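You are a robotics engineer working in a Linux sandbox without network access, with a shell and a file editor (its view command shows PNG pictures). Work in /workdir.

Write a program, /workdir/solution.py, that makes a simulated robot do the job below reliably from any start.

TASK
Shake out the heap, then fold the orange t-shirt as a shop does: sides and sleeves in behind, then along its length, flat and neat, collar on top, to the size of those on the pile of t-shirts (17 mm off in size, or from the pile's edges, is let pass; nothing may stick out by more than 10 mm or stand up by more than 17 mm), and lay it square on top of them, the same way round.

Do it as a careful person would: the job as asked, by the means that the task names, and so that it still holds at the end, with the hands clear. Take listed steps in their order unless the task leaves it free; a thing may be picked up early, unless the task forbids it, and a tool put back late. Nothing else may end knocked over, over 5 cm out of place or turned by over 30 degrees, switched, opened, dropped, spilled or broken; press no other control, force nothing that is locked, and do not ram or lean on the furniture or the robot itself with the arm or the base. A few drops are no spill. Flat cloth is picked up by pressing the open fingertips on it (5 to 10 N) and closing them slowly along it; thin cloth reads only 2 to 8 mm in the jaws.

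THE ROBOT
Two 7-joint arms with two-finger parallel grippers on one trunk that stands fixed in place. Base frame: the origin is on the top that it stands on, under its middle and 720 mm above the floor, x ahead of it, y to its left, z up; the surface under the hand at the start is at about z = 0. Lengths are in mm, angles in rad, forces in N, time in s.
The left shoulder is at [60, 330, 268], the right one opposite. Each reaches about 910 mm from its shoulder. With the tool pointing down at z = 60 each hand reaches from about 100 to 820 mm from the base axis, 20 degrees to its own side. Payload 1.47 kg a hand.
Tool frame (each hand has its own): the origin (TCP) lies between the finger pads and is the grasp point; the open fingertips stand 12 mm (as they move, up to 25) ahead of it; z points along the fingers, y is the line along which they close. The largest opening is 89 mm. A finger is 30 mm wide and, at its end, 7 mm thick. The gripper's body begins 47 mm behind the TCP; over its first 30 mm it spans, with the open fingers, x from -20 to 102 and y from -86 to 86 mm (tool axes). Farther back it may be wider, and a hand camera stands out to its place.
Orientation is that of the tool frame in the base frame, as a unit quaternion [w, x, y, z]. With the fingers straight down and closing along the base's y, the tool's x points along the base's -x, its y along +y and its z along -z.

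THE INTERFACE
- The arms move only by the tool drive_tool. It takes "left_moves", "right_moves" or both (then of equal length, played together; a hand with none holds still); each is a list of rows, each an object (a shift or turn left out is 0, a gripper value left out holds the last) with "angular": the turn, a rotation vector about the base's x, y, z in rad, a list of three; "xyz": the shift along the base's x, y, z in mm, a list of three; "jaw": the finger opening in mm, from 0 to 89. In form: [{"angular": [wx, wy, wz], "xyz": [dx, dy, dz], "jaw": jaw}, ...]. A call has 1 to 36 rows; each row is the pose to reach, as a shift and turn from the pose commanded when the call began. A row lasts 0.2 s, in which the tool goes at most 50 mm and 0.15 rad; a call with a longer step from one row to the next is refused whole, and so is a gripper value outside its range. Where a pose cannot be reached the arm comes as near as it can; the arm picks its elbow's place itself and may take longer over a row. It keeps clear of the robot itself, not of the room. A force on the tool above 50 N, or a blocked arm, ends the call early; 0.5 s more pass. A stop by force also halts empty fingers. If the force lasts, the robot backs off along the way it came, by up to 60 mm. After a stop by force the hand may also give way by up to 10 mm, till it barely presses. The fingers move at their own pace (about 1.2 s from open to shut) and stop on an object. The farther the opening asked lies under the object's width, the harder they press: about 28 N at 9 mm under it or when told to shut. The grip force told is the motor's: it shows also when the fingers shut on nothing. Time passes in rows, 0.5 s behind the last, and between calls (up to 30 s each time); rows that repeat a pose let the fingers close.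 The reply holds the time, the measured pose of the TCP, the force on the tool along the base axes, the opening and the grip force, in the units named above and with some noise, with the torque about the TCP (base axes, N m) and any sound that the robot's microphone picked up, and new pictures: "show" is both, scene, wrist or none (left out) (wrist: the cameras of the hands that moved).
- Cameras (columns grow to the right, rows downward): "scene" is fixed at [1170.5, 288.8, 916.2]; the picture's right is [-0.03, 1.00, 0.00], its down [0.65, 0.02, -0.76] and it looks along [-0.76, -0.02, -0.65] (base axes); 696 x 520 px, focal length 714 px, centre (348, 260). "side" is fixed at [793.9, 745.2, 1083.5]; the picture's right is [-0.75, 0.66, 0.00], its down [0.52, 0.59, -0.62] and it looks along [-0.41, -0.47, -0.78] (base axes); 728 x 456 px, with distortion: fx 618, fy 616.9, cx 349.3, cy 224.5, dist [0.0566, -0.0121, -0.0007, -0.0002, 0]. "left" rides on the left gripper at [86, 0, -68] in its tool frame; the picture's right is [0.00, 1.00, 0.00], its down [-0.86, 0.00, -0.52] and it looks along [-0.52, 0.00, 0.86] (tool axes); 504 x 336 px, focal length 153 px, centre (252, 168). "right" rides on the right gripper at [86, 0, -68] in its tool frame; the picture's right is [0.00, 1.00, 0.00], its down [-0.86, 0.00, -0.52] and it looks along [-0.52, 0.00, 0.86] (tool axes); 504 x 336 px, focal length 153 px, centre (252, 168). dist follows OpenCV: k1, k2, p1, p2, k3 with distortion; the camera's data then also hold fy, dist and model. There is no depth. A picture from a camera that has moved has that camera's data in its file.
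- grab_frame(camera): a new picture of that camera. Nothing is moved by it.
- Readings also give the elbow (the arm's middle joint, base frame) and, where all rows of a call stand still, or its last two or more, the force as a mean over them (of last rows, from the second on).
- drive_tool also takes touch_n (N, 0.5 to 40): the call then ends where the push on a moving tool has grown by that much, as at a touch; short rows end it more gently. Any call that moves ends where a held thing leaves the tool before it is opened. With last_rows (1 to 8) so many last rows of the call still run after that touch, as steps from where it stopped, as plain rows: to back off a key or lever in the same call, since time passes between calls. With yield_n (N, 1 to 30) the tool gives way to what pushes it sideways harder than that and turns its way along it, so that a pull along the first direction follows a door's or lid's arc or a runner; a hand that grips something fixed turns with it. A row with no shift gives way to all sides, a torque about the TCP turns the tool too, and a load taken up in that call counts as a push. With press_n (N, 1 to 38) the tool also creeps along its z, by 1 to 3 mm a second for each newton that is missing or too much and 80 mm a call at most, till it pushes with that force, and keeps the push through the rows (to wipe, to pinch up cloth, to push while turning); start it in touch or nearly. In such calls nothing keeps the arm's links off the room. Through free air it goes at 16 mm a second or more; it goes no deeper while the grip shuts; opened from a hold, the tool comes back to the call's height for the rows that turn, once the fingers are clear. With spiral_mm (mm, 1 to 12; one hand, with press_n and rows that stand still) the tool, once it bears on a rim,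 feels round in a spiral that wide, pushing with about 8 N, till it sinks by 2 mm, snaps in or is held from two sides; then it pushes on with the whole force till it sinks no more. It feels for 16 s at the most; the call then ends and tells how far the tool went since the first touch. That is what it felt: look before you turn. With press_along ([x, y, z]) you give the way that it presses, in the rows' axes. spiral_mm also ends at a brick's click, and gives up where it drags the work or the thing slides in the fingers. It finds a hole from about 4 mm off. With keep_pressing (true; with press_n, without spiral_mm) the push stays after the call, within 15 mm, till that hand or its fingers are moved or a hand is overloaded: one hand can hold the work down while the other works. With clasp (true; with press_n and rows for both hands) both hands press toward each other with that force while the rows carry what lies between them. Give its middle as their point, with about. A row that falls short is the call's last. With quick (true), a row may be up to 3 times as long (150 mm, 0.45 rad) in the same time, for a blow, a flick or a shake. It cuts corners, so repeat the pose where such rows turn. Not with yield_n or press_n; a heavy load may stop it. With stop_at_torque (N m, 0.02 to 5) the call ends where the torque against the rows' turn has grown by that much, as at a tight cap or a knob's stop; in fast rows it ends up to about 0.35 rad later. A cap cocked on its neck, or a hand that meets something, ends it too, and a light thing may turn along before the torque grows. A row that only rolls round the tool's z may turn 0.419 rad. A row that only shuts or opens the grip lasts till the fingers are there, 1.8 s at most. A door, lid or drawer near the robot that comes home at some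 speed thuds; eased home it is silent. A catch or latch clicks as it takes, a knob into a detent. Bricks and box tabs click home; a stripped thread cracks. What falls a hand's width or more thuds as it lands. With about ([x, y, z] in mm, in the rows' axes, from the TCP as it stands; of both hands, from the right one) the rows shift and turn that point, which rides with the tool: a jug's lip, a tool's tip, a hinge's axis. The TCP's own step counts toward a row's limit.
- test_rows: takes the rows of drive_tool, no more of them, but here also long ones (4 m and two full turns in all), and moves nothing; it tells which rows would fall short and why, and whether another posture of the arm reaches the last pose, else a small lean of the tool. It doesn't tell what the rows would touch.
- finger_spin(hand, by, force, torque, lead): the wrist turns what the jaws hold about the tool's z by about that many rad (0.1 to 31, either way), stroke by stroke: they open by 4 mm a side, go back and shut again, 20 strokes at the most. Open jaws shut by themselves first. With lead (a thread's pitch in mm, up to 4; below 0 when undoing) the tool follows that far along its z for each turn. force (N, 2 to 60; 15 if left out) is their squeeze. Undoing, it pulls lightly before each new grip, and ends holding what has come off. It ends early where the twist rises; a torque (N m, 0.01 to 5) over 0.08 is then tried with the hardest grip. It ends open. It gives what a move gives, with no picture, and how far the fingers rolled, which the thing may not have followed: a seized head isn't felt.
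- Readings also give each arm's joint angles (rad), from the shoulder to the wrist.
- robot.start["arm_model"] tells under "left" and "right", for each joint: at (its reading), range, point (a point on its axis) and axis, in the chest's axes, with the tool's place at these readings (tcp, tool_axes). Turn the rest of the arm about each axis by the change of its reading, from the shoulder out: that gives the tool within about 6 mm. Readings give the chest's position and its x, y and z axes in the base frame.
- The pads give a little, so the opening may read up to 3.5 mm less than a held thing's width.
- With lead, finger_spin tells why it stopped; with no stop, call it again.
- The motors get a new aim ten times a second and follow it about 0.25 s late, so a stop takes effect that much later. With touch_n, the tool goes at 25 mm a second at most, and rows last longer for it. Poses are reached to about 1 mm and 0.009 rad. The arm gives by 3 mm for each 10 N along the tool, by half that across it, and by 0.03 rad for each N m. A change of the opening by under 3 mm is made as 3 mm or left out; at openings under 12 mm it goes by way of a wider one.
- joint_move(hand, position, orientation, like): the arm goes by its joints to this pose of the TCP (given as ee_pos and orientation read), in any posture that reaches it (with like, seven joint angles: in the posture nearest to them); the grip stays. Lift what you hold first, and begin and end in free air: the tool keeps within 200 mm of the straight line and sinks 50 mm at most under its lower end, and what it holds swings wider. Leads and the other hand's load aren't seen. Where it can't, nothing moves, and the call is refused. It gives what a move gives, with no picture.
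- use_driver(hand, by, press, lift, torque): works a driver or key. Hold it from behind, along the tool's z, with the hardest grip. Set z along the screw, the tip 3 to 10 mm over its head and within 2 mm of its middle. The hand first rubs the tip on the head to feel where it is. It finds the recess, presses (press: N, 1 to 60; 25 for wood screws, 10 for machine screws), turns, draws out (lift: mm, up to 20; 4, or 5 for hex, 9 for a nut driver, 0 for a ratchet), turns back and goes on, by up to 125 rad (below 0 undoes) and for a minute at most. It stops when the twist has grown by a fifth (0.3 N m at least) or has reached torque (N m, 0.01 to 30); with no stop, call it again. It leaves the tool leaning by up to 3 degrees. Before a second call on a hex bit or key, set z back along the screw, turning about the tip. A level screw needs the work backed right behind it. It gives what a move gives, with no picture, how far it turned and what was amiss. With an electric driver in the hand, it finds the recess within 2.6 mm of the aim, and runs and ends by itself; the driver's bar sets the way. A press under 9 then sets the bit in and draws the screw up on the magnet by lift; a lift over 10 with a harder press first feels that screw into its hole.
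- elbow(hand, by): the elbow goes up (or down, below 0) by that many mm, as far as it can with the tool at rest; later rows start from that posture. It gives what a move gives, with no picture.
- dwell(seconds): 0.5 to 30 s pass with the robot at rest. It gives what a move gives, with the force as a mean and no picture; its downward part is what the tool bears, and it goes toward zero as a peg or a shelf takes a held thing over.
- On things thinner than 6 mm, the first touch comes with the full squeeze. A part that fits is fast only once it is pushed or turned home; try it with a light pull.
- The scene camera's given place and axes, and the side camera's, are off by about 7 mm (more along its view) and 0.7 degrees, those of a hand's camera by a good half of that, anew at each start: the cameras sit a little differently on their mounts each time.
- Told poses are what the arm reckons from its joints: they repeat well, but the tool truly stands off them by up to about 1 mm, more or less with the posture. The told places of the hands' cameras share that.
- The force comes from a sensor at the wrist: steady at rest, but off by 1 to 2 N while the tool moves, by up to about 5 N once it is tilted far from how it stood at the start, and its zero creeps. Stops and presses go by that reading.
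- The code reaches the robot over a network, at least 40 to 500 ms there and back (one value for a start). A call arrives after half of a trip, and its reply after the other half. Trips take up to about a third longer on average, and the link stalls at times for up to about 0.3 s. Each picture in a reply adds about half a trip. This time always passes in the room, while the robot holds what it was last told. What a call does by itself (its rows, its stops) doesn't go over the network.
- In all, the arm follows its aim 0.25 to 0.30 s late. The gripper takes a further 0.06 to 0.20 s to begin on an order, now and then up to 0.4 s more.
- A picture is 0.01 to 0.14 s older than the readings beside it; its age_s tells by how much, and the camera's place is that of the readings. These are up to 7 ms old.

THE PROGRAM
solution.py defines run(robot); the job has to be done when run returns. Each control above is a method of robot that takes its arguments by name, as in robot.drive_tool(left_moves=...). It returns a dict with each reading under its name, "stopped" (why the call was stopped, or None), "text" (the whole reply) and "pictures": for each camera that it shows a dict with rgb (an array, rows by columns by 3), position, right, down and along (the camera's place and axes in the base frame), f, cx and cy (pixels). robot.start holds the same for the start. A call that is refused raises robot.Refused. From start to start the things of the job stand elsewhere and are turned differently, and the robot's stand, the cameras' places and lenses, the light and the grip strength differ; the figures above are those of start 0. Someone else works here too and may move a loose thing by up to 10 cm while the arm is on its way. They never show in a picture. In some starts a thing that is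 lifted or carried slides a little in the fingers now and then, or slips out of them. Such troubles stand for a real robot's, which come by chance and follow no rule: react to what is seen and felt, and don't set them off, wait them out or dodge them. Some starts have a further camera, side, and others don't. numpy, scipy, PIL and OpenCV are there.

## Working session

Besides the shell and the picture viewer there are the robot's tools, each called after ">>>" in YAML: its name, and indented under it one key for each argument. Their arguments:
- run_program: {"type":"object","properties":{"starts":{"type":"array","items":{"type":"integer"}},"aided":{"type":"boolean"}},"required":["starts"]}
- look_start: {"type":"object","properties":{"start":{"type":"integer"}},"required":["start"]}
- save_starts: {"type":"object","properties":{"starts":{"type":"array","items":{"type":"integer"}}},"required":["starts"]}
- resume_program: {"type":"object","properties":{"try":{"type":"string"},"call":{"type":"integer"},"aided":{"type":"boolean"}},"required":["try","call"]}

Start 0 reads:
t: 0.0
left_ee_pos: [361.0, 529.2, 337.0]
left_orientation: [0.0, 0.0, 1.0, 0.0]
left_wrist_force: [0.0, 0.0, 0.0]
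left_torque: [0.0, 0.0, 0.0]
left_width: 88.8
left_gripper_force: 0.1
left_joint angles: [-0.717, -0.401, 0.106, 2.119, 0.042, 1.422, 2.515]
left_elbow: [13.8, 282.0, 558.0]
right_ee_pos: [462.1, 23.0, 314.4]
right_orientation: [0.0, 0.0, 1.0, 0.0]
right_wrist_force: [0.0, 0.0, 0.0]
right_torque: [0.0, 0.0, 0.0]
right_width: 88.8
right_gripper_force: 0.0
right_joint angles: [0.597, 0.197, 0.141, 1.552, -0.028, 1.395, -2.402]
right_elbow: [146.3, -263.1, 545.0]
chest position: [-0.0, -0.2, 268.1]
chest axes: [[1.0, 0.0, 0.0], [0.0, 1.0, 0.0], [0.0, 0.0, 1.0]]
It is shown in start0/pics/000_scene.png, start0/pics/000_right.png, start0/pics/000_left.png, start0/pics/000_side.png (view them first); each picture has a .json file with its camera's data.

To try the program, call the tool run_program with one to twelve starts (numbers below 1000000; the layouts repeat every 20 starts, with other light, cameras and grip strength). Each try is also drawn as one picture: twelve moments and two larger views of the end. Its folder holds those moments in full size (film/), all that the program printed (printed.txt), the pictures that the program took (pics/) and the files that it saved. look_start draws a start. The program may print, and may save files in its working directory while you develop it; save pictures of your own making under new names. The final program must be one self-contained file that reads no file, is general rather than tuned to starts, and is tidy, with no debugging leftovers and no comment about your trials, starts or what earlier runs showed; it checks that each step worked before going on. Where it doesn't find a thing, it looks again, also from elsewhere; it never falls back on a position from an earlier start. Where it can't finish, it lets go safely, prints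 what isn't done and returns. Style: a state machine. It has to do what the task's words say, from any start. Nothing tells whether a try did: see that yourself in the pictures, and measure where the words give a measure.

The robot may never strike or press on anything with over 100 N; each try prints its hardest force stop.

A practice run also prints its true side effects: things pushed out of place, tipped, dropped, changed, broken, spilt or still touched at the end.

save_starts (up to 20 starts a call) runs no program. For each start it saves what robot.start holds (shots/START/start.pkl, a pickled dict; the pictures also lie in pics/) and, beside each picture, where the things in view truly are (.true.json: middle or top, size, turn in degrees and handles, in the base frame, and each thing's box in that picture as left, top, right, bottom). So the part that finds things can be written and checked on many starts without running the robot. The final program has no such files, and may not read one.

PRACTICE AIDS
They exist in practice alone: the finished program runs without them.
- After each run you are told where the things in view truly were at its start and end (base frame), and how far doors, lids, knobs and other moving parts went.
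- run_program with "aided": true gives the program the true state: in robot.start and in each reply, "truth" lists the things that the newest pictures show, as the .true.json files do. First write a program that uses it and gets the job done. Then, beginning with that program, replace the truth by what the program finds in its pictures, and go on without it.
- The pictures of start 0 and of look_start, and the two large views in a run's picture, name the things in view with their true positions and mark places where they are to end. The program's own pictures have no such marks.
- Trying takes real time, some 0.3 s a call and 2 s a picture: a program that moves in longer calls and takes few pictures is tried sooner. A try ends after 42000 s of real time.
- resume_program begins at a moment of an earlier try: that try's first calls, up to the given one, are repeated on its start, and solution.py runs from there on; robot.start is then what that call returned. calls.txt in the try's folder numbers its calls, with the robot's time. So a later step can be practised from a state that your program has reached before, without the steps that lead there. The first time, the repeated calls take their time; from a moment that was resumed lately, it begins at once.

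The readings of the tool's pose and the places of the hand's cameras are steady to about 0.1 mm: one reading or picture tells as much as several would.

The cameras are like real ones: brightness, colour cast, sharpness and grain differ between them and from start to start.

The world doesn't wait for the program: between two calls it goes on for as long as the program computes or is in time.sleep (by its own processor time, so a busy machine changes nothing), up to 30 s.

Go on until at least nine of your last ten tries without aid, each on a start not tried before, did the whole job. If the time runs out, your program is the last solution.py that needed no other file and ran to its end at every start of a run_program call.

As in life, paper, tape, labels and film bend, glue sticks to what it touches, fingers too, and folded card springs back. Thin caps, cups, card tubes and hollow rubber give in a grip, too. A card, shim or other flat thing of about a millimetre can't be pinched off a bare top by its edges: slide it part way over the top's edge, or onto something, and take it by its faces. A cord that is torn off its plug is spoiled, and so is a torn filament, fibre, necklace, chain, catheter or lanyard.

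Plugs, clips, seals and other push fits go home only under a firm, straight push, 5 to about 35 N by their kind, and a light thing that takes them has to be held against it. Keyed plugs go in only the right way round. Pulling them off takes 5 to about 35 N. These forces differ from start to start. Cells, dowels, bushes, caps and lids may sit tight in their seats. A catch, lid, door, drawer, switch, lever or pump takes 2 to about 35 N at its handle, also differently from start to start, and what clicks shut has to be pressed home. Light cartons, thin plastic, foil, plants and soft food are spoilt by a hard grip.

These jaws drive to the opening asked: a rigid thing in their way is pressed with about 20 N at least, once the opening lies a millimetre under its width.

```bash
cd /workdir; ls -laR . | head -60; nproc; free -g; python3 -c "import sys, numpy, scipy, cv2, PIL; print(sys.version, numpy.__version__, scipy.__version__, cv2.__version__)"
```

```text
.:
total 16
drwxr-xr-x  4 agent agent 4096 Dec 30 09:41 .
drwxr-xr-x 22 root  root  4096 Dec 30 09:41 ..
drwxr-xr-x  2 agent agent 4096 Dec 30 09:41 pics
drwxr-xr-x  3 agent agent 4096 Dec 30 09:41 start0

./pics:
total 8
drwxr-xr-x 2 agent agent 4096 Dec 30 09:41 .
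drwxr-xr-x 4 agent agent 4096 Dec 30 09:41 ..

./start0:
total 12
drwxr-xr-x 3 agent agent 4096 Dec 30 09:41 .
drwxr-xr-x 4 agent agent 4096 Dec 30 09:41 ..
drwxr-xr-x 2 agent agent 4096 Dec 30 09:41 pics

./start0/pics:
total 1304
drwxr-xr-x 2 agent agent   4096 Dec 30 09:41 .
drwxr-xr-x 3 agent agent   4096 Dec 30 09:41 ..
-rw-r--r-- 1 agent agent    192 Jan  1  1970 000_left.json
-rw-r--r-- 1 agent agent 214936 Jan  1  1970 000_left.png
-rw-r--r-- 1 agent agent    189 Jan  1  1970 000_right.json
-rw-r--r-- 1 agent agent 202778 Jan  1  1970 000_right.png
-rw-r--r-- 1 agent agent    196 Jan  1  1970 000_scene.json
-rw-r--r-- 1 agent agent 438785 Jan  1  1970 000_scene.png
-rw-r--r-- 1 agent agent    274 Jan  1  1970 000_side.json
-rw-r--r-- 1 agent agent 443120 Jan  1  1970 000_side.png
2
               total        used        free      shared  buff/cache   available
Mem:               3           0           3           0           0           3
Swap:              0           0           0
3.13.15 (main, Aug  5 2026, 12:25:43) [GCC 15.3.0] 2.3.5 1.16.1 4.12.0
```

View /workdir/start0/pics/000_scene.png

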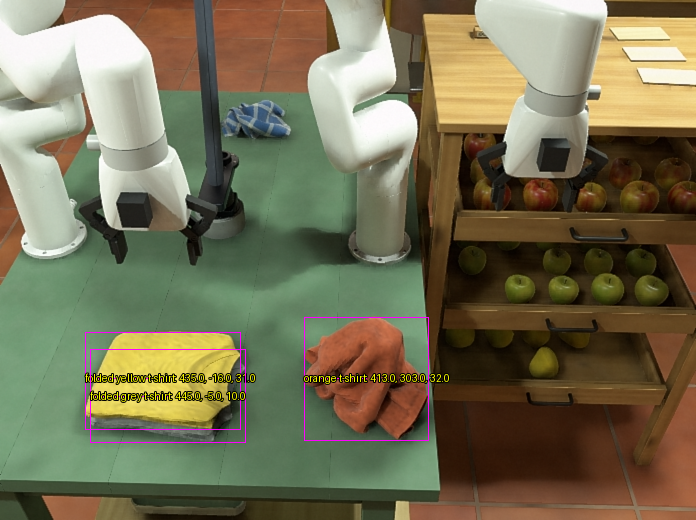

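View /workdir/start0/pics/000_side.png

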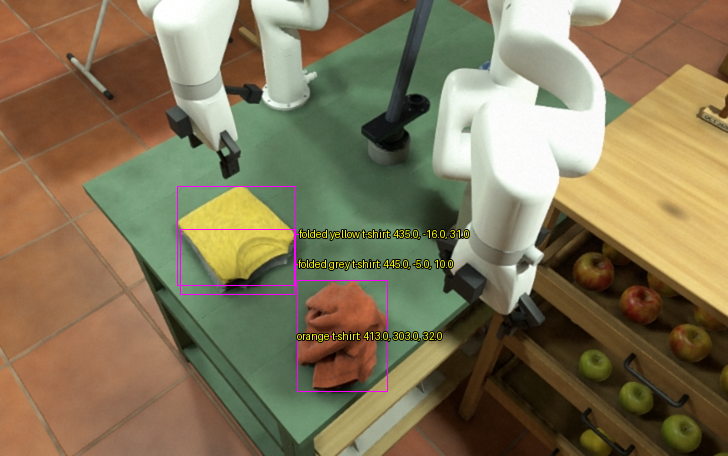

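View /workdir/start0/pics/000_left.png

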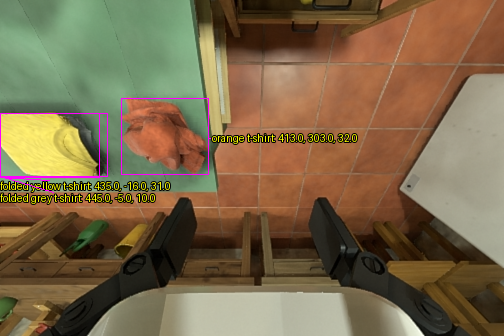

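View /workdir/start0/pics/000_right.png

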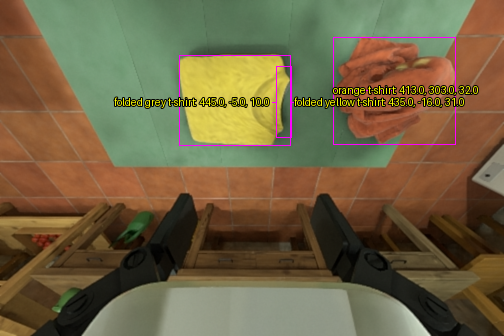

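>>> save_starts:
  starts: [0,1,2,3,4,5,6,7,8,9,10,11,12,13,14,15,16,17,18,19]

```text
shots/0: start.pkl, pics/000_scene.true.json, pics/000_right.true.json, pics/000_left.true.json, pics/000_side.true.json
shots/1: start.pkl, pics/000_scene.true.json, pics/000_right.true.json, pics/000_left.true.json, pics/000_side.true.json
shots/2: start.pkl, pics/000_scene.true.json, pics/000_right.true.json, pics/000_left.true.json, pics/000_side.true.json
shots/3: start.pkl, pics/000_scene.true.json, pics/000_right.true.json, pics/000_left.true.json, pics/000_side.true.json
shots/4: start.pkl, pics/000_scene.true.json, pics/000_right.true.json, pics/000_left.true.json, pics/000_side.true.json
shots/5: start.pkl, pics/000_scene.true.json, pics/000_right.true.json, pics/000_left.true.json, pics/000_side.true.json
shots/6: start.pkl, pics/000_scene.true.json, pics/000_right.true.json, pics/000_left.true.json, pics/000_side.true.json
shots/7: start.pkl, pics/000_scene.true.json, pics/000_right.true.json, pics/000_left.true.json, pics/000_side.true.json
shots/8: start.pkl, pics/000_scene.true.json, pics/000_right.true.json, pics/000_left.true.json, pics/000_side.true.json
shots/9: start.pkl, pics/000_scene.true.json, pics/000_right.true.json, pics/000_left.true.json, pics/000_side.true.json
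shots/10: start.pkl, pics/000_scene.true.json, pics/000_right.true.json, pics/000_left.true.json, pics/000_side.true.json
shots/11: start.pkl, pics/000_scene.true.json, pics/000_right.true.json, pics/000_left.true.json, pics/000_side.true.json
shots/12: start.pkl, pics/000_scene.true.json, pics/000_right.true.json, pics/000_left.true.json, pics/000_side.true.json
shots/13: start.pkl, pics/000_scene.true.json, pics/000_right.true.json, pics/000_left.true.json, pics/000_side.true.json
shots/14: start.pkl, pics/000_scene.true.json, pics/000_right.true.json, pics/000_left.true.json, pics/000_side.true.json
shots/15: start.pkl, pics/000_scene.true.json, pics/000_right.true.json, pics/000_left.true.json, pics/000_side.true.json
shots/16: start.pkl, pics/000_scene.true.json, pics/000_right.true.json, pics/000_left.true.json, pics/000_side.true.json
shots/17: start.pkl, pics/000_scene.true.json, pics/000_right.true.json, pics/000_left.true.json, pics/000_side.true.json
shots/18: start.pkl, pics/000_scene.true.json, pics/000_right.true.json, pics/000_left.true.json, pics/000_side.true.json
shots/19: start.pkl, pics/000_scene.true.json, pics/000_right.true.json, pics/000_left.true.json, pics/000_side.true.json
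```

```bash
cd /workdir; cat start0/pics/*.json; ls -R . | head -50
```

```text
{"position": [274.8, 528.8, 404.8], "right": [0.0005, 1.0, 0.0007], "down": [0.8557, -0.0008, 0.5175], "along": [0.5175, 0.0003, -0.8557], "f": 153.4, "cx": 252.0, "cy": 168.0, "age_s": 0.111}{"position": [375.4, 23.3, 382.0], "right": [0.0009, 1.0, 0.0], "down": [0.8561, -0.0007, 0.5167], "along": [0.5168, -0.0004, -0.8561], "f": 153.4, "cx": 252.0, "cy": 168.0, "age_s": 0.118}{"position": [1170.5, 288.8, 916.2], "right": [-0.0254, 0.9997, 0.0], "down": [0.6481, 0.0164, -0.7613], "along": [-0.7611, -0.0193, -0.6484], "f": 714.3, "cx": 348.0, "cy": 260.0, "age_s": 0.108}{"position": [793.9, 745.2, 1083.5], "right": [-0.751, 0.6603, 0.0], "down": [0.5161, 0.5869, -0.6239], "along": [-0.412, -0.4685, -0.7815], "f": 618.0, "cx": 349.3, "cy": 224.5, "fy": 616.9, "dist": [0.0566, -0.0121, -0.0007, -0.0002, 0], "model": "radial", "age_s": 0.117}.:
pics
shots
start0

./pics:

./shots:
0
1
10
11
12
13
14
15
16
17
18
19
2
3
4
5
6
7
8
9

./shots/0:
pics
start.pkl

./shots/0/pics:
000_left.json
000_left.png
000_left.true.json
000_right.json
000_right.png
000_right.true.json
000_scene.json
000_scene.png
000_scene.true.json
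000_side.json
000_side.png
000_side.true.json

./shots/1:
pics
start.pkl
```

```bash
cd /workdir; cat shots/0/pics/000_scene.true.json; echo; python3 -c "
import pickle,json,os
d=pickle.load(open('shots/0/start.pkl','rb'))
for k,v in d.items():
    if k=='pictures':
        for c,p in v.items(): print(c,{kk:(vv if kk!='rgb' else vv.shape) for kk,vv in p.items()})
    else: print(k,repr(v)[:2500])
"
```

```text
{"time_s": 0.0, "things": [{"name": "orange t-shirt", "centre": [413.0, 303.0, 32.0], "corners": [[316.0, 229.0, 3.0], [365.0, 201.0, 4.0], [530.0, 354.0, 9.0], [455.0, 403.0, 2.0]], "top_z": 111.0, "own_corners": [[420.0, 224.0, 1.0], [410.0, 296.0, 1.0], [511.0, 355.0, 1.0], [338.0, 246.0, 1.0]], "lies_open": 0.2, "neck": [434.0, 387.0, 5.0], "box": [304, 317, 428, 440]}, {"name": "folded yellow t-shirt", "centre": [435.0, -16.0, 31.0], "size": [189.0, 229.0, 21.0], "yaw": -2.0, "tilt": 0, "foot_top_z": [21.0, 42.0], "box": [85, 332, 240, 429]}, {"name": "folded grey t-shirt", "centre": [445.0, -5.0, 10.0], "size": [189.0, 229.0, 21.0], "yaw": -5.0, "tilt": 0, "foot_top_z": [-2.0, 22.0], "box": [90, 349, 245, 442]}]}
stopped None
text 't: 0.0\nleft_ee_pos: [361.0, 529.2, 337.0]\nleft_orientation: [0.0, 0.0, 1.0, 0.0]\nleft_wrist_force: [0.0, 0.0, 0.0]\nleft_torque: [0.0, 0.0, 0.0]\nleft_width: 88.8\nleft_gripper_force: 0.1\nleft_joint angles: [-0.717, -0.401, 0.106, 2.119, 0.042, 1.422, 2.515]\nleft_elbow: [13.8, 282.0, 558.0]\nright_ee_pos: [462.1, 23.0, 314.4]\nright_orientation: [0.0, 0.0, 1.0, 0.0]\nright_wrist_force: [0.0, 0.0, 0.0]\nright_torque: [0.0, 0.0, 0.0]\nright_width: 88.8\nright_gripper_force: 0.0\nright_joint angles: [0.597, 0.197, 0.141, 1.552, -0.028, 1.395, -2.402]\nright_elbow: [146.3, -263.1, 545.0]\nchest position: [-0.0, -0.2, 268.1]\nchest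 axes: [[1.0, 0.0, 0.0], [0.0, 1.0, 0.0], [0.0, 0.0, 1.0]]'
t 0.0
left_ee_pos [361.0, 529.2, 337.0]
left_orientation [0.0, 0.0, 1.0, 0.0]
left_wrist_force [0.0, 0.0, 0.0]
left_torque [0.0, 0.0, 0.0]
left_width 88.8
left_gripper_force 0.1
left_joint angles [-0.717, -0.401, 0.106, 2.119, 0.042, 1.422, 2.515]
left_elbow [13.8, 282.0, 558.0]
right_ee_pos [462.1, 23.0, 314.4]
right_orientation [0.0, 0.0, 1.0, 0.0]
right_wrist_force [0.0, 0.0, 0.0]
right_torque [0.0, 0.0, 0.0]
right_width 88.8
right_gripper_force 0.0
right_joint angles [0.597, 0.197, 0.141, 1.552, -0.028, 1.395, -2.402]
right_elbow [146.3, -263.1, 545.0]
chest position [-0.0, -0.2, 268.1]
chest axes [[1.0, 0.0, 0.0], [0.0, 1.0, 0.0], [0.0, 0.0, 1.0]]
scene {'position': array([1170.5,  288.8,  916.2]), 'right': array([-0.0254,  0.9997,  0.    ]), 'down': array([ 0.6481,  0.0164, -0.7613]), 'along': array([-0.7611, -0.0193, -0.6484]), 'f': 714.3, 'cx': 348.0, 'cy': 260.0, 'age_s': 0.108, 'rgb': (520, 696, 3)}
right {'position': array([375.4,  23.3, 382. ]), 'right': array([9.e-04, 1.e+00, 0.e+00]), 'down': array([ 8.561e-01, -7.000e-04,  5.167e-01]), 'along': array([ 5.168e-01, -4.000e-04, -8.561e-01]), 'f': 153.4, 'cx': 252.0, 'cy': 168.0, 'age_s': 0.118, 'rgb': (336, 504, 3)}
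left {'position': array([274.8, 528.8, 404.8]), 'right': array([5.e-04, 1.e+00, 7.e-04]), 'down': array([ 8.557e-01, -8.000e-04,  5.175e-01]), 'along': array([ 5.175e-01,  3.000e-04, -8.557e-01]), 'f': 153.4, 'cx': 252.0, 'cy': 168.0, 'age_s': 0.111, 'rgb': (336, 504, 3)}
side {'position': array([ 793.9,  745.2, 1083.5]), 'right': array([-0.751 ,  0.6603,  0.    ]), 'down': array([ 0.5161,  0.5869, -0.6239]), 'along': array([-0.412 , -0.4685, -0.7815]), 'f': 618.0, 'cx': 349.3, 'cy': 224.5, 'fy': 616.9, 'dist': array([ 0.0566, -0.0121, -0.0007, -0.0002,  0.    ]), 'model': 'radial', 'age_s': 0.117, 'rgb': (456, 728, 3)}
arm_model {'left': {'at': [-0.71733, -0.4009, 0.10594, 2.11866, 0.04171, 1.42175, 2.51537], 'range': [[-3.05433, 3.05433], [-2.02458, 2.05949], [-3.05433, 3.05433], [-0.05236, 3.15905], [-3.05433, 3.05433], [-1.65806, 3.10669], [-3.05433, 3.05433]], 'point': [[60.0, 330.0, 0.0], [60.0, 330.0, 0.0], [-26.2, 254.8, 269.8], [13.7, 282.2, 290.2], [299.4, 484.8, 315.9], [299.4, 484.8, 315.9], [361.0, 529.3, 219.0]], 'axis': [[0.0, 0.0, -1.0], [-0.6574, 0.7536, 0.0], [0.2941, 0.2565, -0.9207], [-0.5803, 0.8134, 0.0413], [-0.8015, -0.5793, 0.1483], [-0.5858, 0.8105, 0.0001], [-0.0001, -0.0002, 1.0]], 'slides': [False, False, False, False, False, False, False], 'tcp': [361.0, 529.3, 69.2], 'tool_axes': [[-1.0, 0.0005, -0.0001], [0.0005, 1.0, 0.0002], [0.0001, 0.0002, -1.0]]}, 'right': {'at': [0.59655, 0.19775, 0.14102, 1.55212, -0.02827, 1.39469, -2.40122], 'range': [[-3.05433, 3.05433], [-2.02458, 2.05949], [-3.05433, 3.05433], [-0.05236, 3.15905], [-3.05433, 3.05433], [-1.65806, 3.10669], [-3.05433, 3.05433]], 'point': [[60.0, -330.0, 0.0], [60.0, -330.0, 0.0], [107.6, -297.7, 287.3], [145.6, -262.9, 277.1], [406.2, -28.1, 293.1], [406.2, -28.1, 293.1], [462.3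, 23.1, 196.0]], 'axis': [[0.0, 0.0, 1.0], [-0.5618, 0.8273, 0.0], [0.1625, 0.1103, 0.9805], [-0.6702, 0.7417, 0.0276], [0.7271, 0.6636, -0.1761], [-0.6742, 0.7386, -0.0003], [-0.0004, -0.0008, -1.0]], 'slides': [False, False, False, False, False, False, False], 'tcp': [462.2, 23.0, 46.2], 'tool_axes': [[-1.0, 0.0005, 0.0004], [0.0005, 1.0, -0.0008], [-0.0004, -0.0008, -1.0]]}}
```

```bash
cd /workdir; mkdir -p dev view; python3 -c "
import pickle,cv2,numpy as np
for part in range(2):
    ims=[]
    for s in range(part*10,part*10+10):
        d=pickle.load(open(f'shots/{s}/start.pkl','rb'))
        im=np.ascontiguousarray(d['pictures']['scene']['rgb'][:,:,::-1])
        im=cv2.resize(im,(520,390),interpolation=cv2.INTER_AREA)
        cv2.putText(im,str(s),(5,25),0,0.9,(0,255,255),2)
        ims.append(im)
    ims+= [np.zeros_like(ims[0])]*2
    cv2.imwrite(f'view/scenes{part}.jpg',np.vstack([np.hstack(ims[i*3:i*3+3]) for i in range(4)]))
"
```

```text
(no output)
```

View /workdir/view/scenes0.jpg

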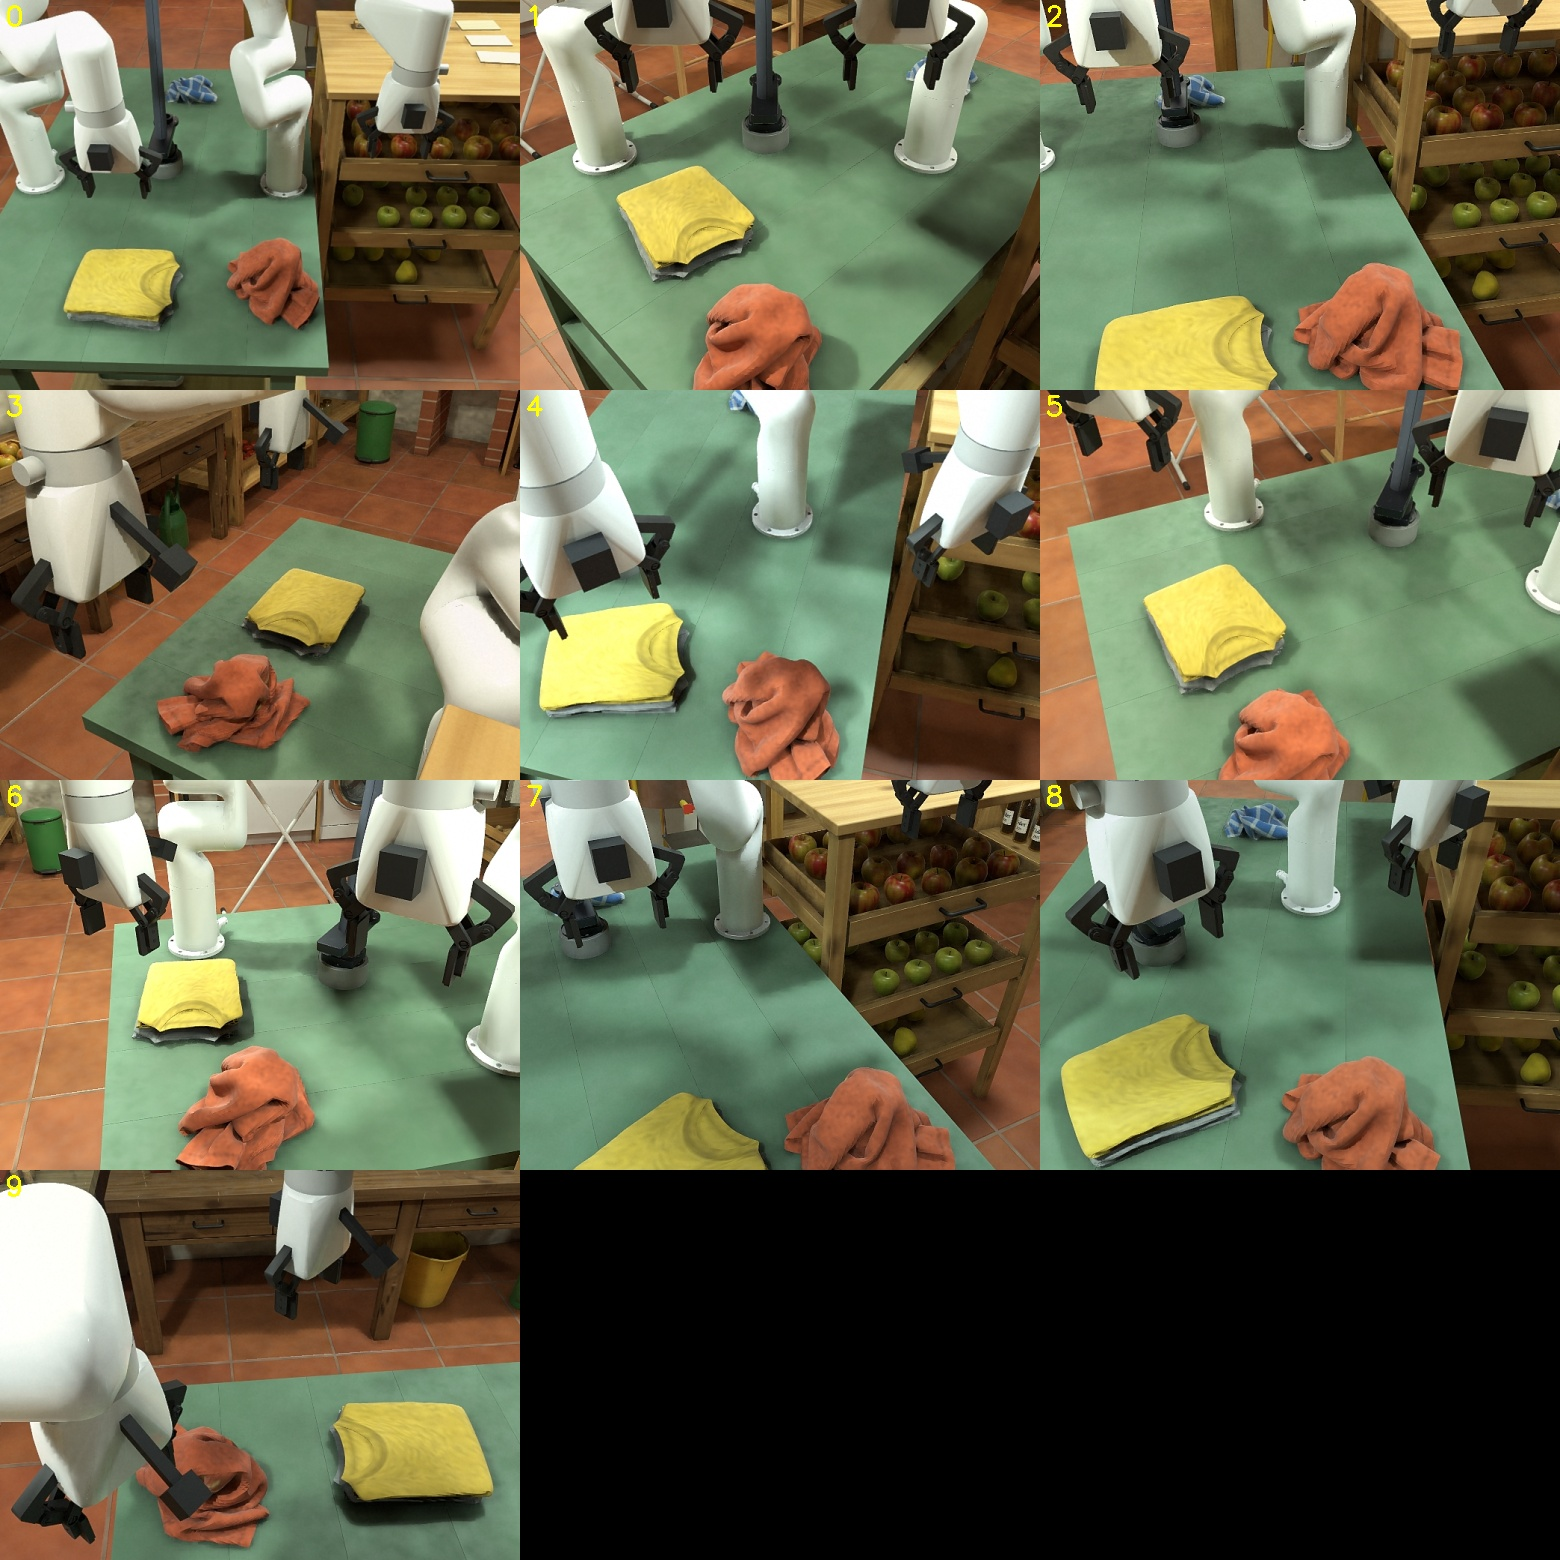

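View /workdir/view/scenes1.jpg

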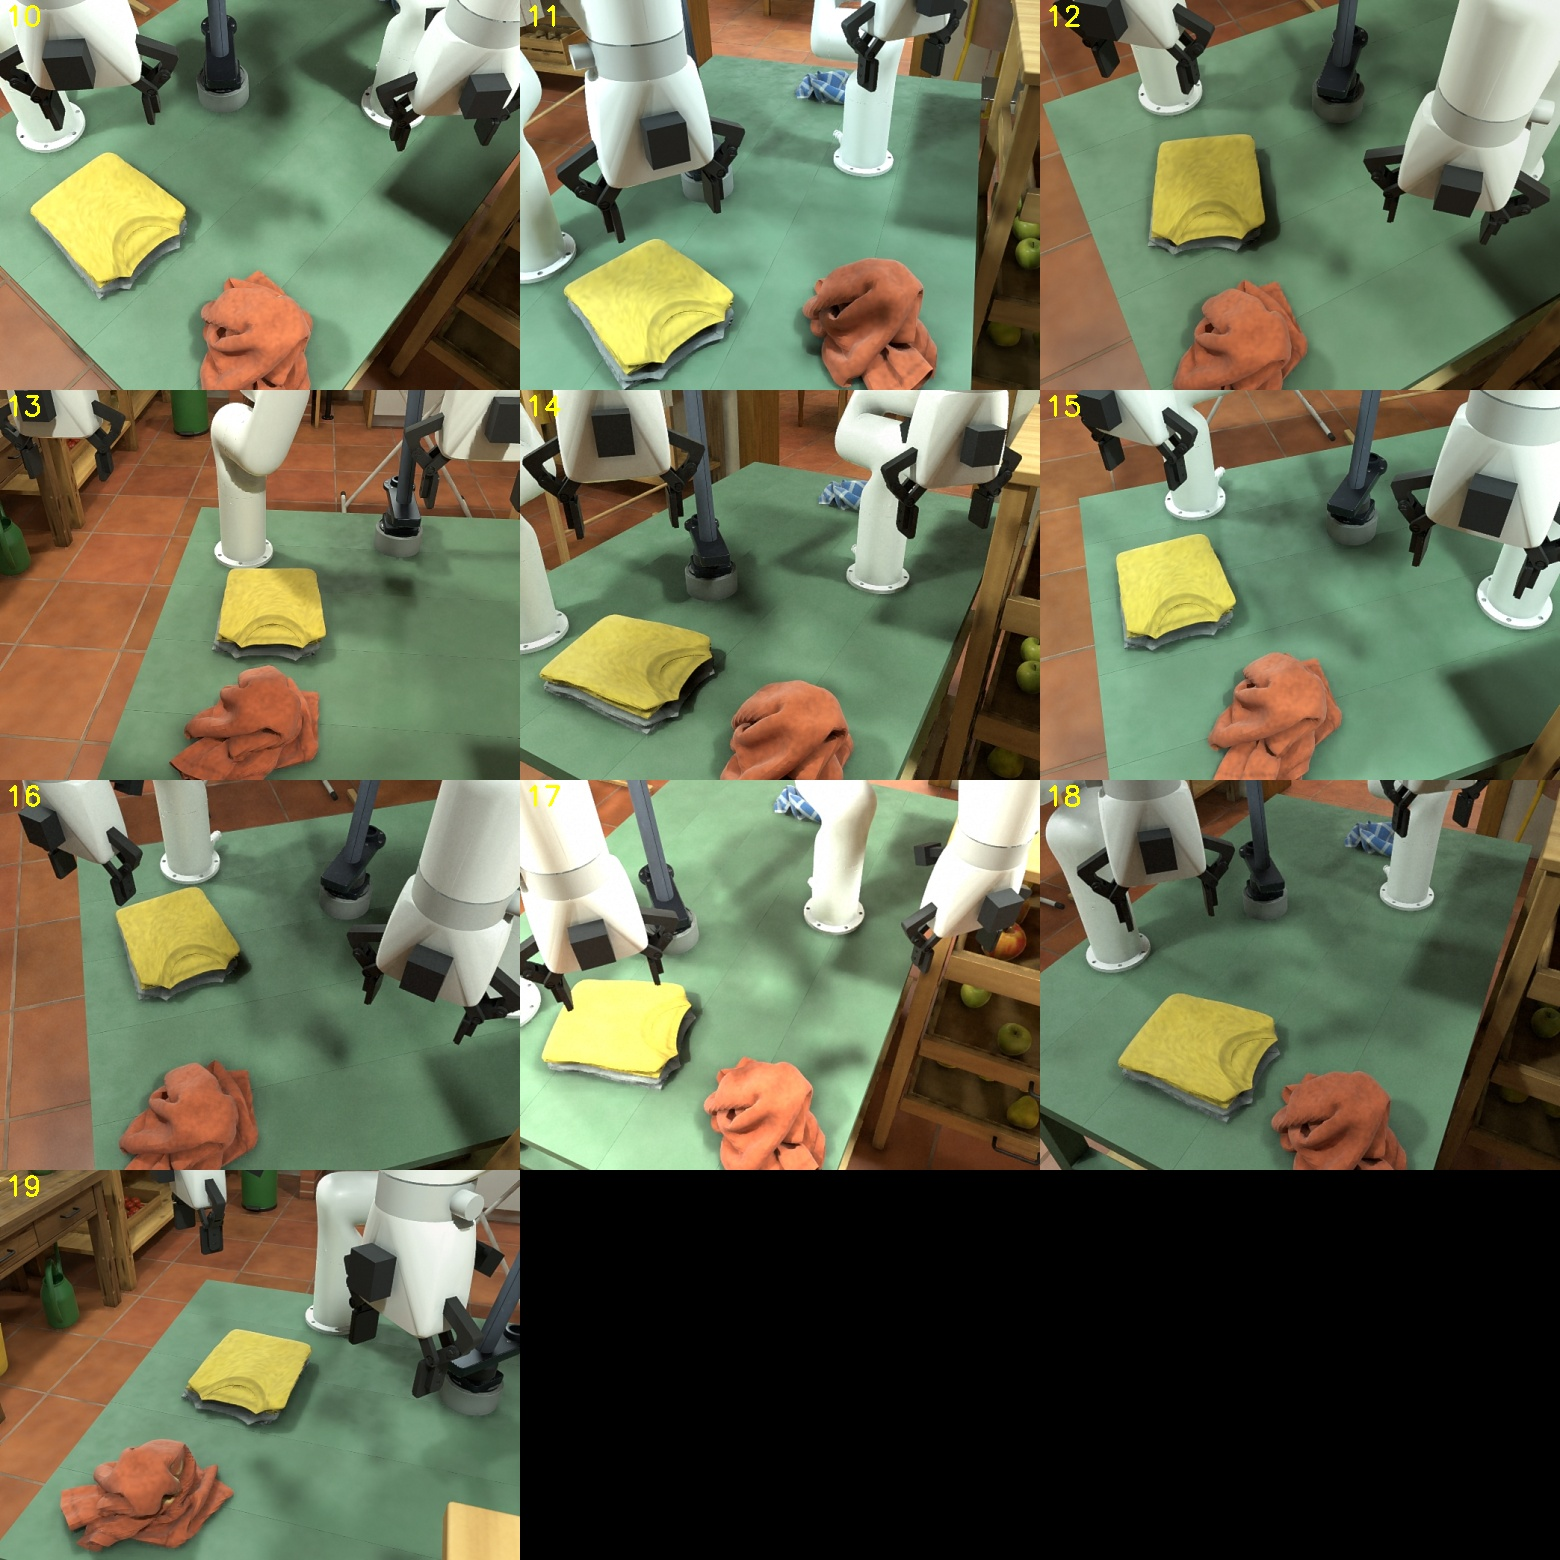

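```bash
cd /workdir; python3 -c "
import pickle,json,glob
for s in range(20):
    d=pickle.load(open(f'shots/{s}/start.pkl','rb'))
    th={}
    for f in glob.glob(f'shots/{s}/pics/*.true.json'):
        for t in json.load(open(f))['things']: th[t['name']]=t
    print(s,[k for k in d['pictures']],'L',d['left_ee_pos'],'R',d['right_ee_pos'],'chest',d['chest position'],'sh',d['arm_model']['left']['point'][0],'cam',d['pictures']['scene']['position'],d['pictures']['scene']['f'],d['pictures']['scene']['rgb'].shape)
    for n,t in th.items():
        print('    ',n,t['centre'],t.get('size'),t.get('yaw'),t.get('foot_top_z'),t.get('top_z'),t.get('lies_open'))
"
```

```text
0 ['scene', 'right', 'left', 'side'] L [361.0, 529.2, 337.0] R [462.1, 23.0, 314.4] chest [-0.0, -0.2, 268.1] sh [60.0, 330.0, 0.0] cam [1170.5  288.8  916.2] 714.3 (520, 696, 3)
     orange t-shirt [413.0, 303.0, 32.0] None None None 111.0 0.2
     folded yellow t-shirt [435.0, -16.0, 31.0] [189.0, 229.0, 21.0] -2.0 [21.0, 42.0] None None
     folded grey t-shirt [445.0, -5.0, 10.0] [189.0, 229.0, 21.0] -5.0 [-2.0, 22.0] None None
1 ['scene', 'right', 'left', 'side'] L [354.4, 166.5, 325.1] R [379.4, -96.0, 336.2] chest [0.0, -0.0, 267.9] sh [60.0, 330.0, 0.0] cam [928.1  30.7 603.7] 692.0 (520, 696, 3)
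     orange t-shirt [534.0, 1.0, 32.0] None None None 111.0 0.21
     folded yellow t-shirt [268.0, -135.0, 31.0] [189.0, 229.0, 21.0] -57.0 [21.0, 42.0] None None
     folded grey t-shirt [282.0, -138.0, 10.0] [189.0, 229.0, 21.0] -59.0 [-2.0, 22.0] None None
     apple [387.0, 538.0, 79.0] [74.0, 72.0, 66.0] 13.0 [46.0, 112.0] None None
2 ['scene', 'right', 'left', 'side'] L [413.3, 476.8, 325.6] R [461.8, -23.8, 305.9] chest [-0.1, -0.1, 268.0] sh [60.0, 330.0, 0.0] cam [1141.2   86.4  595.2] 714.3 (520, 696, 3)
     orange t-shirt [658.0, 272.0, 32.0] None None None 111.0 0.21
     apple [97.0, 652.0, 78.0] [73.0, 71.0, 65.0] 14.0 [46.0, 111.0] None None
     folded yellow t-shirt [664.0, 16.0, 31.0] [189.0, 229.0, 21.0] 2.0 [21.0, 42.0] None None
     folded grey t-shirt [670.0, 26.0, 10.0] [189.0, 229.0, 21.0] -1.0 [-2.0, 22.0] None None
3 ['scene', 'right', 'left', 'side'] L [406.2, 495.1, 328.9] R [462.7, 11.2, 295.8] chest [0.0, 0.1, 267.9] sh [60.0, 330.0, 0.0] cam [ 71.4 775.7 638.4] 714.3 (520, 696, 3)
     orange t-shirt [400.0, 286.0, 32.0] None None None 111.0 0.21
     folded yellow t-shirt [405.0, 4.0, 31.0] [189.0, 229.0, 21.0] 0.0 [21.0, 42.0] None None
     folded grey t-shirt [414.0, 14.0, 10.0] [189.0, 229.0, 21.0] -2.0 [-2.0, 22.0] None None
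4 ['scene', 'right', 'left', 'side'] L [494.4, 305.6, 293.1] R [382.7, -81.5, 339.8] chest [0.1, 0.0, 267.9] sh [60.0, 330.0, 0.0] cam [ 768.1 -115.1  771.6] 714.3 (520, 696, 3)
     orange t-shirt [443.0, 93.0, 32.0] None None None 111.0 0.21
     folded yellow t-shirt [220.0, -87.0, 31.0] [189.0, 229.0, 21.0] -24.0 [21.0, 42.0] None None
     folded grey t-shirt [231.0, -79.0, 10.0] [189.0, 229.0, 21.0] -26.0 [-2.0, 22.0] None None
     apple [383.0, 681.0, 78.0] [73.0, 71.0, 64.0] -82.0 [46.0, 110.0] None None
5 ['scene', 'right', 'left', 'side'] L [360.8, 151.6, 350.0] R [426.2, -254.5, 364.3] chest [-0.2, 0.0, 268.1] sh [60.0, 330.0, 0.0] cam [882.1 146.9 684.5] 714.3 (520, 696, 3)
     orange t-shirt [548.0, -10.0, 32.0] None None None 111.0 0.2
     folded yellow t-shirt [368.0, -212.0, 31.0] [189.0, 229.0, 21.0] -37.0 [21.0, 42.0] None None
     folded grey t-shirt [378.0, -204.0, 10.0] [189.0, 229.0, 21.0] -39.0 [-2.0, 22.0] None None
     apple [458.0, 468.0, 79.0] [74.0, 72.0, 66.0] 13.0 [46.0, 112.0] None None
6 ['scene', 'right', 'left', 'side'] L [398.0, 235.4, 321.6] R [448.7, -113.7, 267.8] chest [0.1, 0.2, 267.8] sh [60.0, 330.0, 0.0] cam [846.1 367.  587. ] 714.3 (520, 696, 3)
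     orange t-shirt [412.0, 58.0, 32.0] None None None 111.0 0.21
     folded yellow t-shirt [244.0, -190.0, 31.0] [189.0, 229.0, 21.0] -53.0 [21.0, 42.0] None None
     folded grey t-shirt [261.0, -194.0, 10.0] [189.0, 229.0, 21.0] -55.0 [-2.0, 22.0] None None
     apple [383.0, 611.0, 78.0] [73.0, 71.0, 64.0] -82.0 [46.0, 110.0] None None
7 ['scene', 'right', 'left', 'side'] L [452.8, 488.2, 354.8] R [462.5, 27.1, 310.3] chest [0.1, -0.1, 267.9] sh [60.0, 330.0, 0.0] cam [1029.4  -31.4  650. ] 714.3 (520, 696, 3)
     orange t-shirt [668.0, 273.0, 32.0] None None None 111.0 0.21
     folded yellow t-shirt [612.0, 12.0, 31.0] [189.0, 229.0, 21.0] 20.0 [21.0, 42.0] None None
     folded grey t-shirt [614.0, 25.0, 10.0] [189.0, 229.0, 21.0] 18.0 [-2.0, 22.0] None None
     apple [189.0, 653.0, 78.0] [73.0, 71.0, 64.0] -37.0 [46.0, 110.0] None None
8 ['scene', 'right', 'left', 'side'] L [417.7, 197.7, 283.3] R [365.6, -140.2, 311.0] chest [0.1, -0.0, 268.0] sh [60.0, 330.0, 0.0] cam [ 757.5 -318.   637.2] 714.3 (520, 696, 3)
     orange t-shirt [519.0, 0.0, 32.0] None None None 111.0 0.21
     folded yellow t-shirt [276.0, -172.0, 31.0] [189.0, 229.0, 21.0] -12.0 [21.0, 42.0] None None
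     folded grey t-shirt [287.0, -167.0, 10.0] [189.0, 229.0, 21.0] -15.0 [-2.0, 22.0] None None
     apple [387.0, 538.0, 79.0] [74.0, 72.0, 66.0] 13.0 [46.0, 112.0] None None
9 ['scene', 'right', 'left', 'side'] L [405.2, 223.3, 270.2] R [445.3, -126.0, 275.7] chest [-0.0, -0.1, 267.7] sh [60.0, 330.0, 0.0] cam [130.5 358.4 696.7] 714.3 (520, 696, 3)
     orange t-shirt [485.0, 63.0, 32.0] None None None 111.0 0.21
     folded yellow t-shirt [270.0, -174.0, 31.0] [189.0, 229.0, 21.0] -50.0 [21.0, 42.0] None None
     folded grey t-shirt [286.0, -177.0, 10.0] [189.0, 229.0, 21.0] -53.0 [-2.0, 22.0] None None
     apple [319.0, 606.0, 76.0] [68.0, 67.0, 60.0] 154.0 [46.0, 106.0] None None
10 ['scene', 'right', 'left', 'side'] L [388.9, 250.0, 305.5] R [373.3, -118.3, 356.4] chest [0.0, 0.1, 268.0] sh [60.0, 330.0, 0.0] cam [773.4  21.  759.8] 714.3 (520, 696, 3)
     orange t-shirt [516.0, 28.0, 32.0] None None None 111.0 0.21
     folded yellow t-shirt [287.0, -195.0, 31.0] [189.0, 229.0, 21.0] -47.0 [21.0, 42.0] None None
     folded grey t-shirt [302.0, -196.0, 10.0] [189.0, 229.0, 21.0] -50.0 [-2.0, 22.0] None None
     apple [454.0, 611.0, 78.0] [73.0, 71.0, 64.0] -82.0 [46.0, 110.0] None None
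11 ['scene', 'right', 'left', 'side'] L [364.3, 143.9, 347.2] R [426.0, -180.4, 288.6] chest [-0.2, -0.0, 268.2] sh [60.0, 330.0, 0.0] cam [ 854.  -267.7  605.4] 714.3 (520, 696, 3)
     orange t-shirt [450.0, 73.0, 32.0] None None None 111.0 0.21
     folded yellow t-shirt [269.0, -192.0, 31.0] [189.0, 229.0, 21.0] -74.0 [21.0, 42.0] None None
     folded grey t-shirt [277.0, -194.0, 10.0] [189.0, 229.0, 21.0] -76.0 [-2.0, 22.0] None None
12 ['scene', 'right', 'left', 'side'] L [419.8, 194.2, 285.1] R [362.5, -148.3, 353.1] chest [0.1, -0.1, 268.0] sh [60.0, 330.0, 0.0] cam [764.7 136.1 748.9] 714.3 (520, 696, 3)
     orange t-shirt [526.0, -9.0, 32.0] None None None 111.0 0.2
     folded yellow t-shirt [278.0, -159.0, 31.0] [189.0, 229.0, 21.0] -68.0 [21.0, 42.0] None None
     folded grey t-shirt [285.0, -160.0, 10.0] [189.0, 229.0, 21.0] -71.0 [-2.0, 22.0] None None
     apple [387.0, 538.0, 79.0] [74.0, 72.0, 66.0] 13.0 [46.0, 112.0] None None
13 ['scene', 'right', 'left', 'side'] L [462.2, -14.7, 357.6] R [377.7, -517.6, 333.8] chest [0.1, 0.0, 268.1] sh [60.0, 330.0, 0.0] cam [1018.1 -195.1  629.9] 714.3 (520, 696, 3)
     orange t-shirt [532.0, -255.0, 32.0] None None None 111.0 0.2
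     folded yellow t-shirt [268.0, -253.0, 31.0] [189.0, 229.0, 21.0] -87.0 [21.0, 42.0] None None
     folded grey t-shirt [281.0, -259.0, 10.0] [189.0, 229.0, 21.0] -89.0 [-2.0, 22.0] None None
14 ['scene', 'right', 'left', 'side'] L [408.5, 217.9, 288.9] R [366.3, -139.9, 317.1] chest [0.2, -0.2, 268.0] sh [60.0, 330.0, 0.0] cam [ 928.2 -138.4  541.4] 714.3 (520, 696, 3)
     orange t-shirt [459.0, 12.0, 32.0] None None None 111.0 0.2
     folded yellow t-shirt [225.0, -164.0, 31.0] [189.0, 229.0, 21.0] -39.0 [21.0, 42.0] None None
     folded grey t-shirt [237.0, -157.0, 10.0] [189.0, 229.0, 21.0] -42.0 [-2.0, 22.0] None None
     apple [383.0, 611.0, 78.0] [73.0, 71.0, 64.0] -82.0 [46.0, 110.0] None None
15 ['scene', 'right', 'left', 'side'] L [388.7, 251.6, 346.0] R [357.9, -158.4, 318.0] chest [0.1, 0.1, 268.0] sh [60.0, 330.0, 0.0] cam [788.6 269.5 710.9] 714.3 (520, 696, 3)
     orange t-shirt [445.0, 65.0, 32.0] None None None 111.0 0.21
     folded yellow t-shirt [302.0, -214.0, 31.0] [189.0, 229.0, 21.0] -45.0 [21.0, 42.0] None None
     folded grey t-shirt [315.0, -213.0, 10.0] [189.0, 229.0, 21.0] -47.0 [-2.0, 22.0] None None
     apple [387.0, 538.0, 79.0] [74.0, 72.0, 66.0] 13.0 [46.0, 112.0] None None
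16 ['scene', 'right', 'left', 'side'] L [400.0, 232.5, 278.9] R [427.4, -178.5, 294.7] chest [0.1, 0.1, 268.0] sh [60.0, 330.0, 0.0] cam [769.5 257.4 720.4] 714.3 (520, 696, 3)
     orange t-shirt [543.0, 19.0, 32.0] None None None 111.0 0.21
     folded yellow t-shirt [265.0, -213.0, 31.0] [189.0, 229.0, 21.0] -35.0 [21.0, 42.0] None None
     folded grey t-shirt [274.0, -203.0, 10.0] [189.0, 229.0, 21.0] -38.0 [-2.0, 22.0] None None
     apple [319.0, 606.0, 76.0] [68.0, 67.0, 60.0] 154.0 [46.0, 106.0] None None
17 ['scene', 'right', 'left', 'side'] L [446.4, 293.6, 278.0] R [373.7, -116.3, 314.8] chest [0.0, 0.3, 268.0] sh [60.0, 330.0, 0.0] cam [803.3 -80.2 754.6] 714.3 (520, 696, 3)
     orange t-shirt [447.0, 31.0, 32.0] None None None 111.0 0.2
     folded yellow t-shirt [200.0, -139.0, 31.0] [189.0, 229.0, 21.0] -28.0 [21.0, 42.0] None None
     apple [318.0, 675.0, 78.0] [73.0, 71.0, 65.0] -31.0 [46.0, 111.0] None None
     folded grey t-shirt [210.0, -129.0, 10.0] [189.0, 229.0, 21.0] -31.0 [-2.0, 22.0] None None
18 ['scene', 'right', 'left', 'side'] L [358.5, 156.4, 346.2] R [406.1, -221.6, 309.8] chest [0.1, 0.1, 267.8] sh [60.0, 330.0, 0.0] cam [ 917.2 -227.3  648. ] 666.5 (520, 696, 3)
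     orange t-shirt [595.0, -60.0, 32.0] None None None 111.0 0.21
     folded yellow t-shirt [382.0, -213.0, 31.0] [189.0, 229.0, 21.0] -40.0 [21.0, 42.0] None None
     folded grey t-shirt [394.0, -206.0, 10.0] [189.0, 229.0, 21.0] -42.0 [-2.0, 22.0] None None
     apple [458.0, 468.0, 79.0] [74.0, 72.0, 66.0] 13.0 [46.0, 112.0] None None
19 ['scene', 'right', 'left', 'side'] L [359.7, 154.3, 314.4] R [407.1, -220.7, 312.3] chest [-0.1, 0.1, 268.1] sh [60.0, 330.0, 0.0] cam [680.8 456.5 623.1] 714.3 (520, 696, 3)
     orange t-shirt [581.0, -48.0, 32.0] None None None 111.0 0.21
     folded yellow t-shirt [318.0, -224.0, 31.0] [189.0, 229.0, 21.0] -51.0 [21.0, 42.0] None None
     folded grey t-shirt [334.0, -228.0, 10.0] [189.0, 229.0, 21.0] -53.0 [-2.0, 22.0] None None
     apple [458.0, 468.0, 79.0] [74.0, 72.0, 66.0] 13.0 [46.0, 112.0] None None
```

```bash
cd /workdir; cat > dev/geo.py <<'EOF'
import numpy as np, cv2, json, pickle
def project(p, pts):
    pts=np.asarray(pts,float)
    d=pts-np.asarray(p['position'])
    z=d@np.asarray(p['along']); x=d@np.asarray(p['right'])/z; y=d@np.asarray(p['down'])/z
    if 'dist' in p and p['dist'] is not None:
        k1,k2,p1,p2,k3=p['dist']; r2=x*x+y*y
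        rad=1+k1*r2+k2*r2**2+k3*r2**3
        x,y=x*rad+2*p1*x*y+p2*(r2+2*x*x), y*rad+p1*(r2+2*y*y)+2*p2*x*y
        z=np.where(r2>1.5,-1,z)
    return np.stack([p['cx']+p['f']*x,p['cy']+p.get('fy',p['f'])*y],-1),z
def ortho(p,z=0,x0=-200,x1=1000,y0=-700,y1=700,res=2.0):
    # picture: up = +x, left = +y
    xs=np.arange(x1,x0,-res); ys=np.arange(y1,y0,-res)
    X,Y=np.meshgrid(xs,ys,indexing='ij')
    uv,d=project(p,np.stack([X,Y,np.full_like(X,z)],-1))
    uv[d<=0]=-10
    return cv2.remap(p['rgb'],uv[...,0].astype(np.float32)-.5,uv[...,1].astype(np.float32)-.5,cv2.INTER_LINEAR)
def load(path):
    p=json.load(open(path[:-4]+'.json')); p['rgb']=cv2.imread(path)[:,:,::-1].copy()
    for k in('position','right','down','along'): p[k]=np.array(p[k])
    return p
EOF
python3 -c "
import sys; sys.path.insert(0,'dev')
from geo import *
ims=[]
for s in range(20):
    d=pickle.load(open(f'shots/{s}/start.pkl','rb'))
    out=None
    for c in ['right','left','side','scene']:
        o=ortho(d['pictures'][c],res=3.6)
        hsv=cv2.cvtColor(o,cv2.COLOR_RGB2HSV)
        g=(hsv[...,0]>45)&(hsv[...,0]<95)&(hsv[...,1]>40)
        if out is None: out=o.copy(); G=g
        else:
            m=(~G)&(g|(out.sum(2)==0)); out[m]=o[m]; G|=g
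    out=np.ascontiguousarray(out[:,:,::-1])
    f=lambda x,y:(int((700-y)/3.6),int((1000-x)/3.6))
    for y in(330,-330):
        cv2.circle(out,f(60,y),17,(255,255,255),1); cv2.circle(out,f(60,y),int(720/3.6),(255,255,0),1)
    cv2.circle(out,f(0,0),5,(0,0,255),1)
    cv2.putText(out,str(s),(5,25),0,0.9,(0,255,255),2)
    ims.append(out)
cv2.imwrite('view/top.jpg',np.vstack([np.hstack(ims[i*4:i*4+4]) for i in range(5)]))
"
```

```text
(no output)
```

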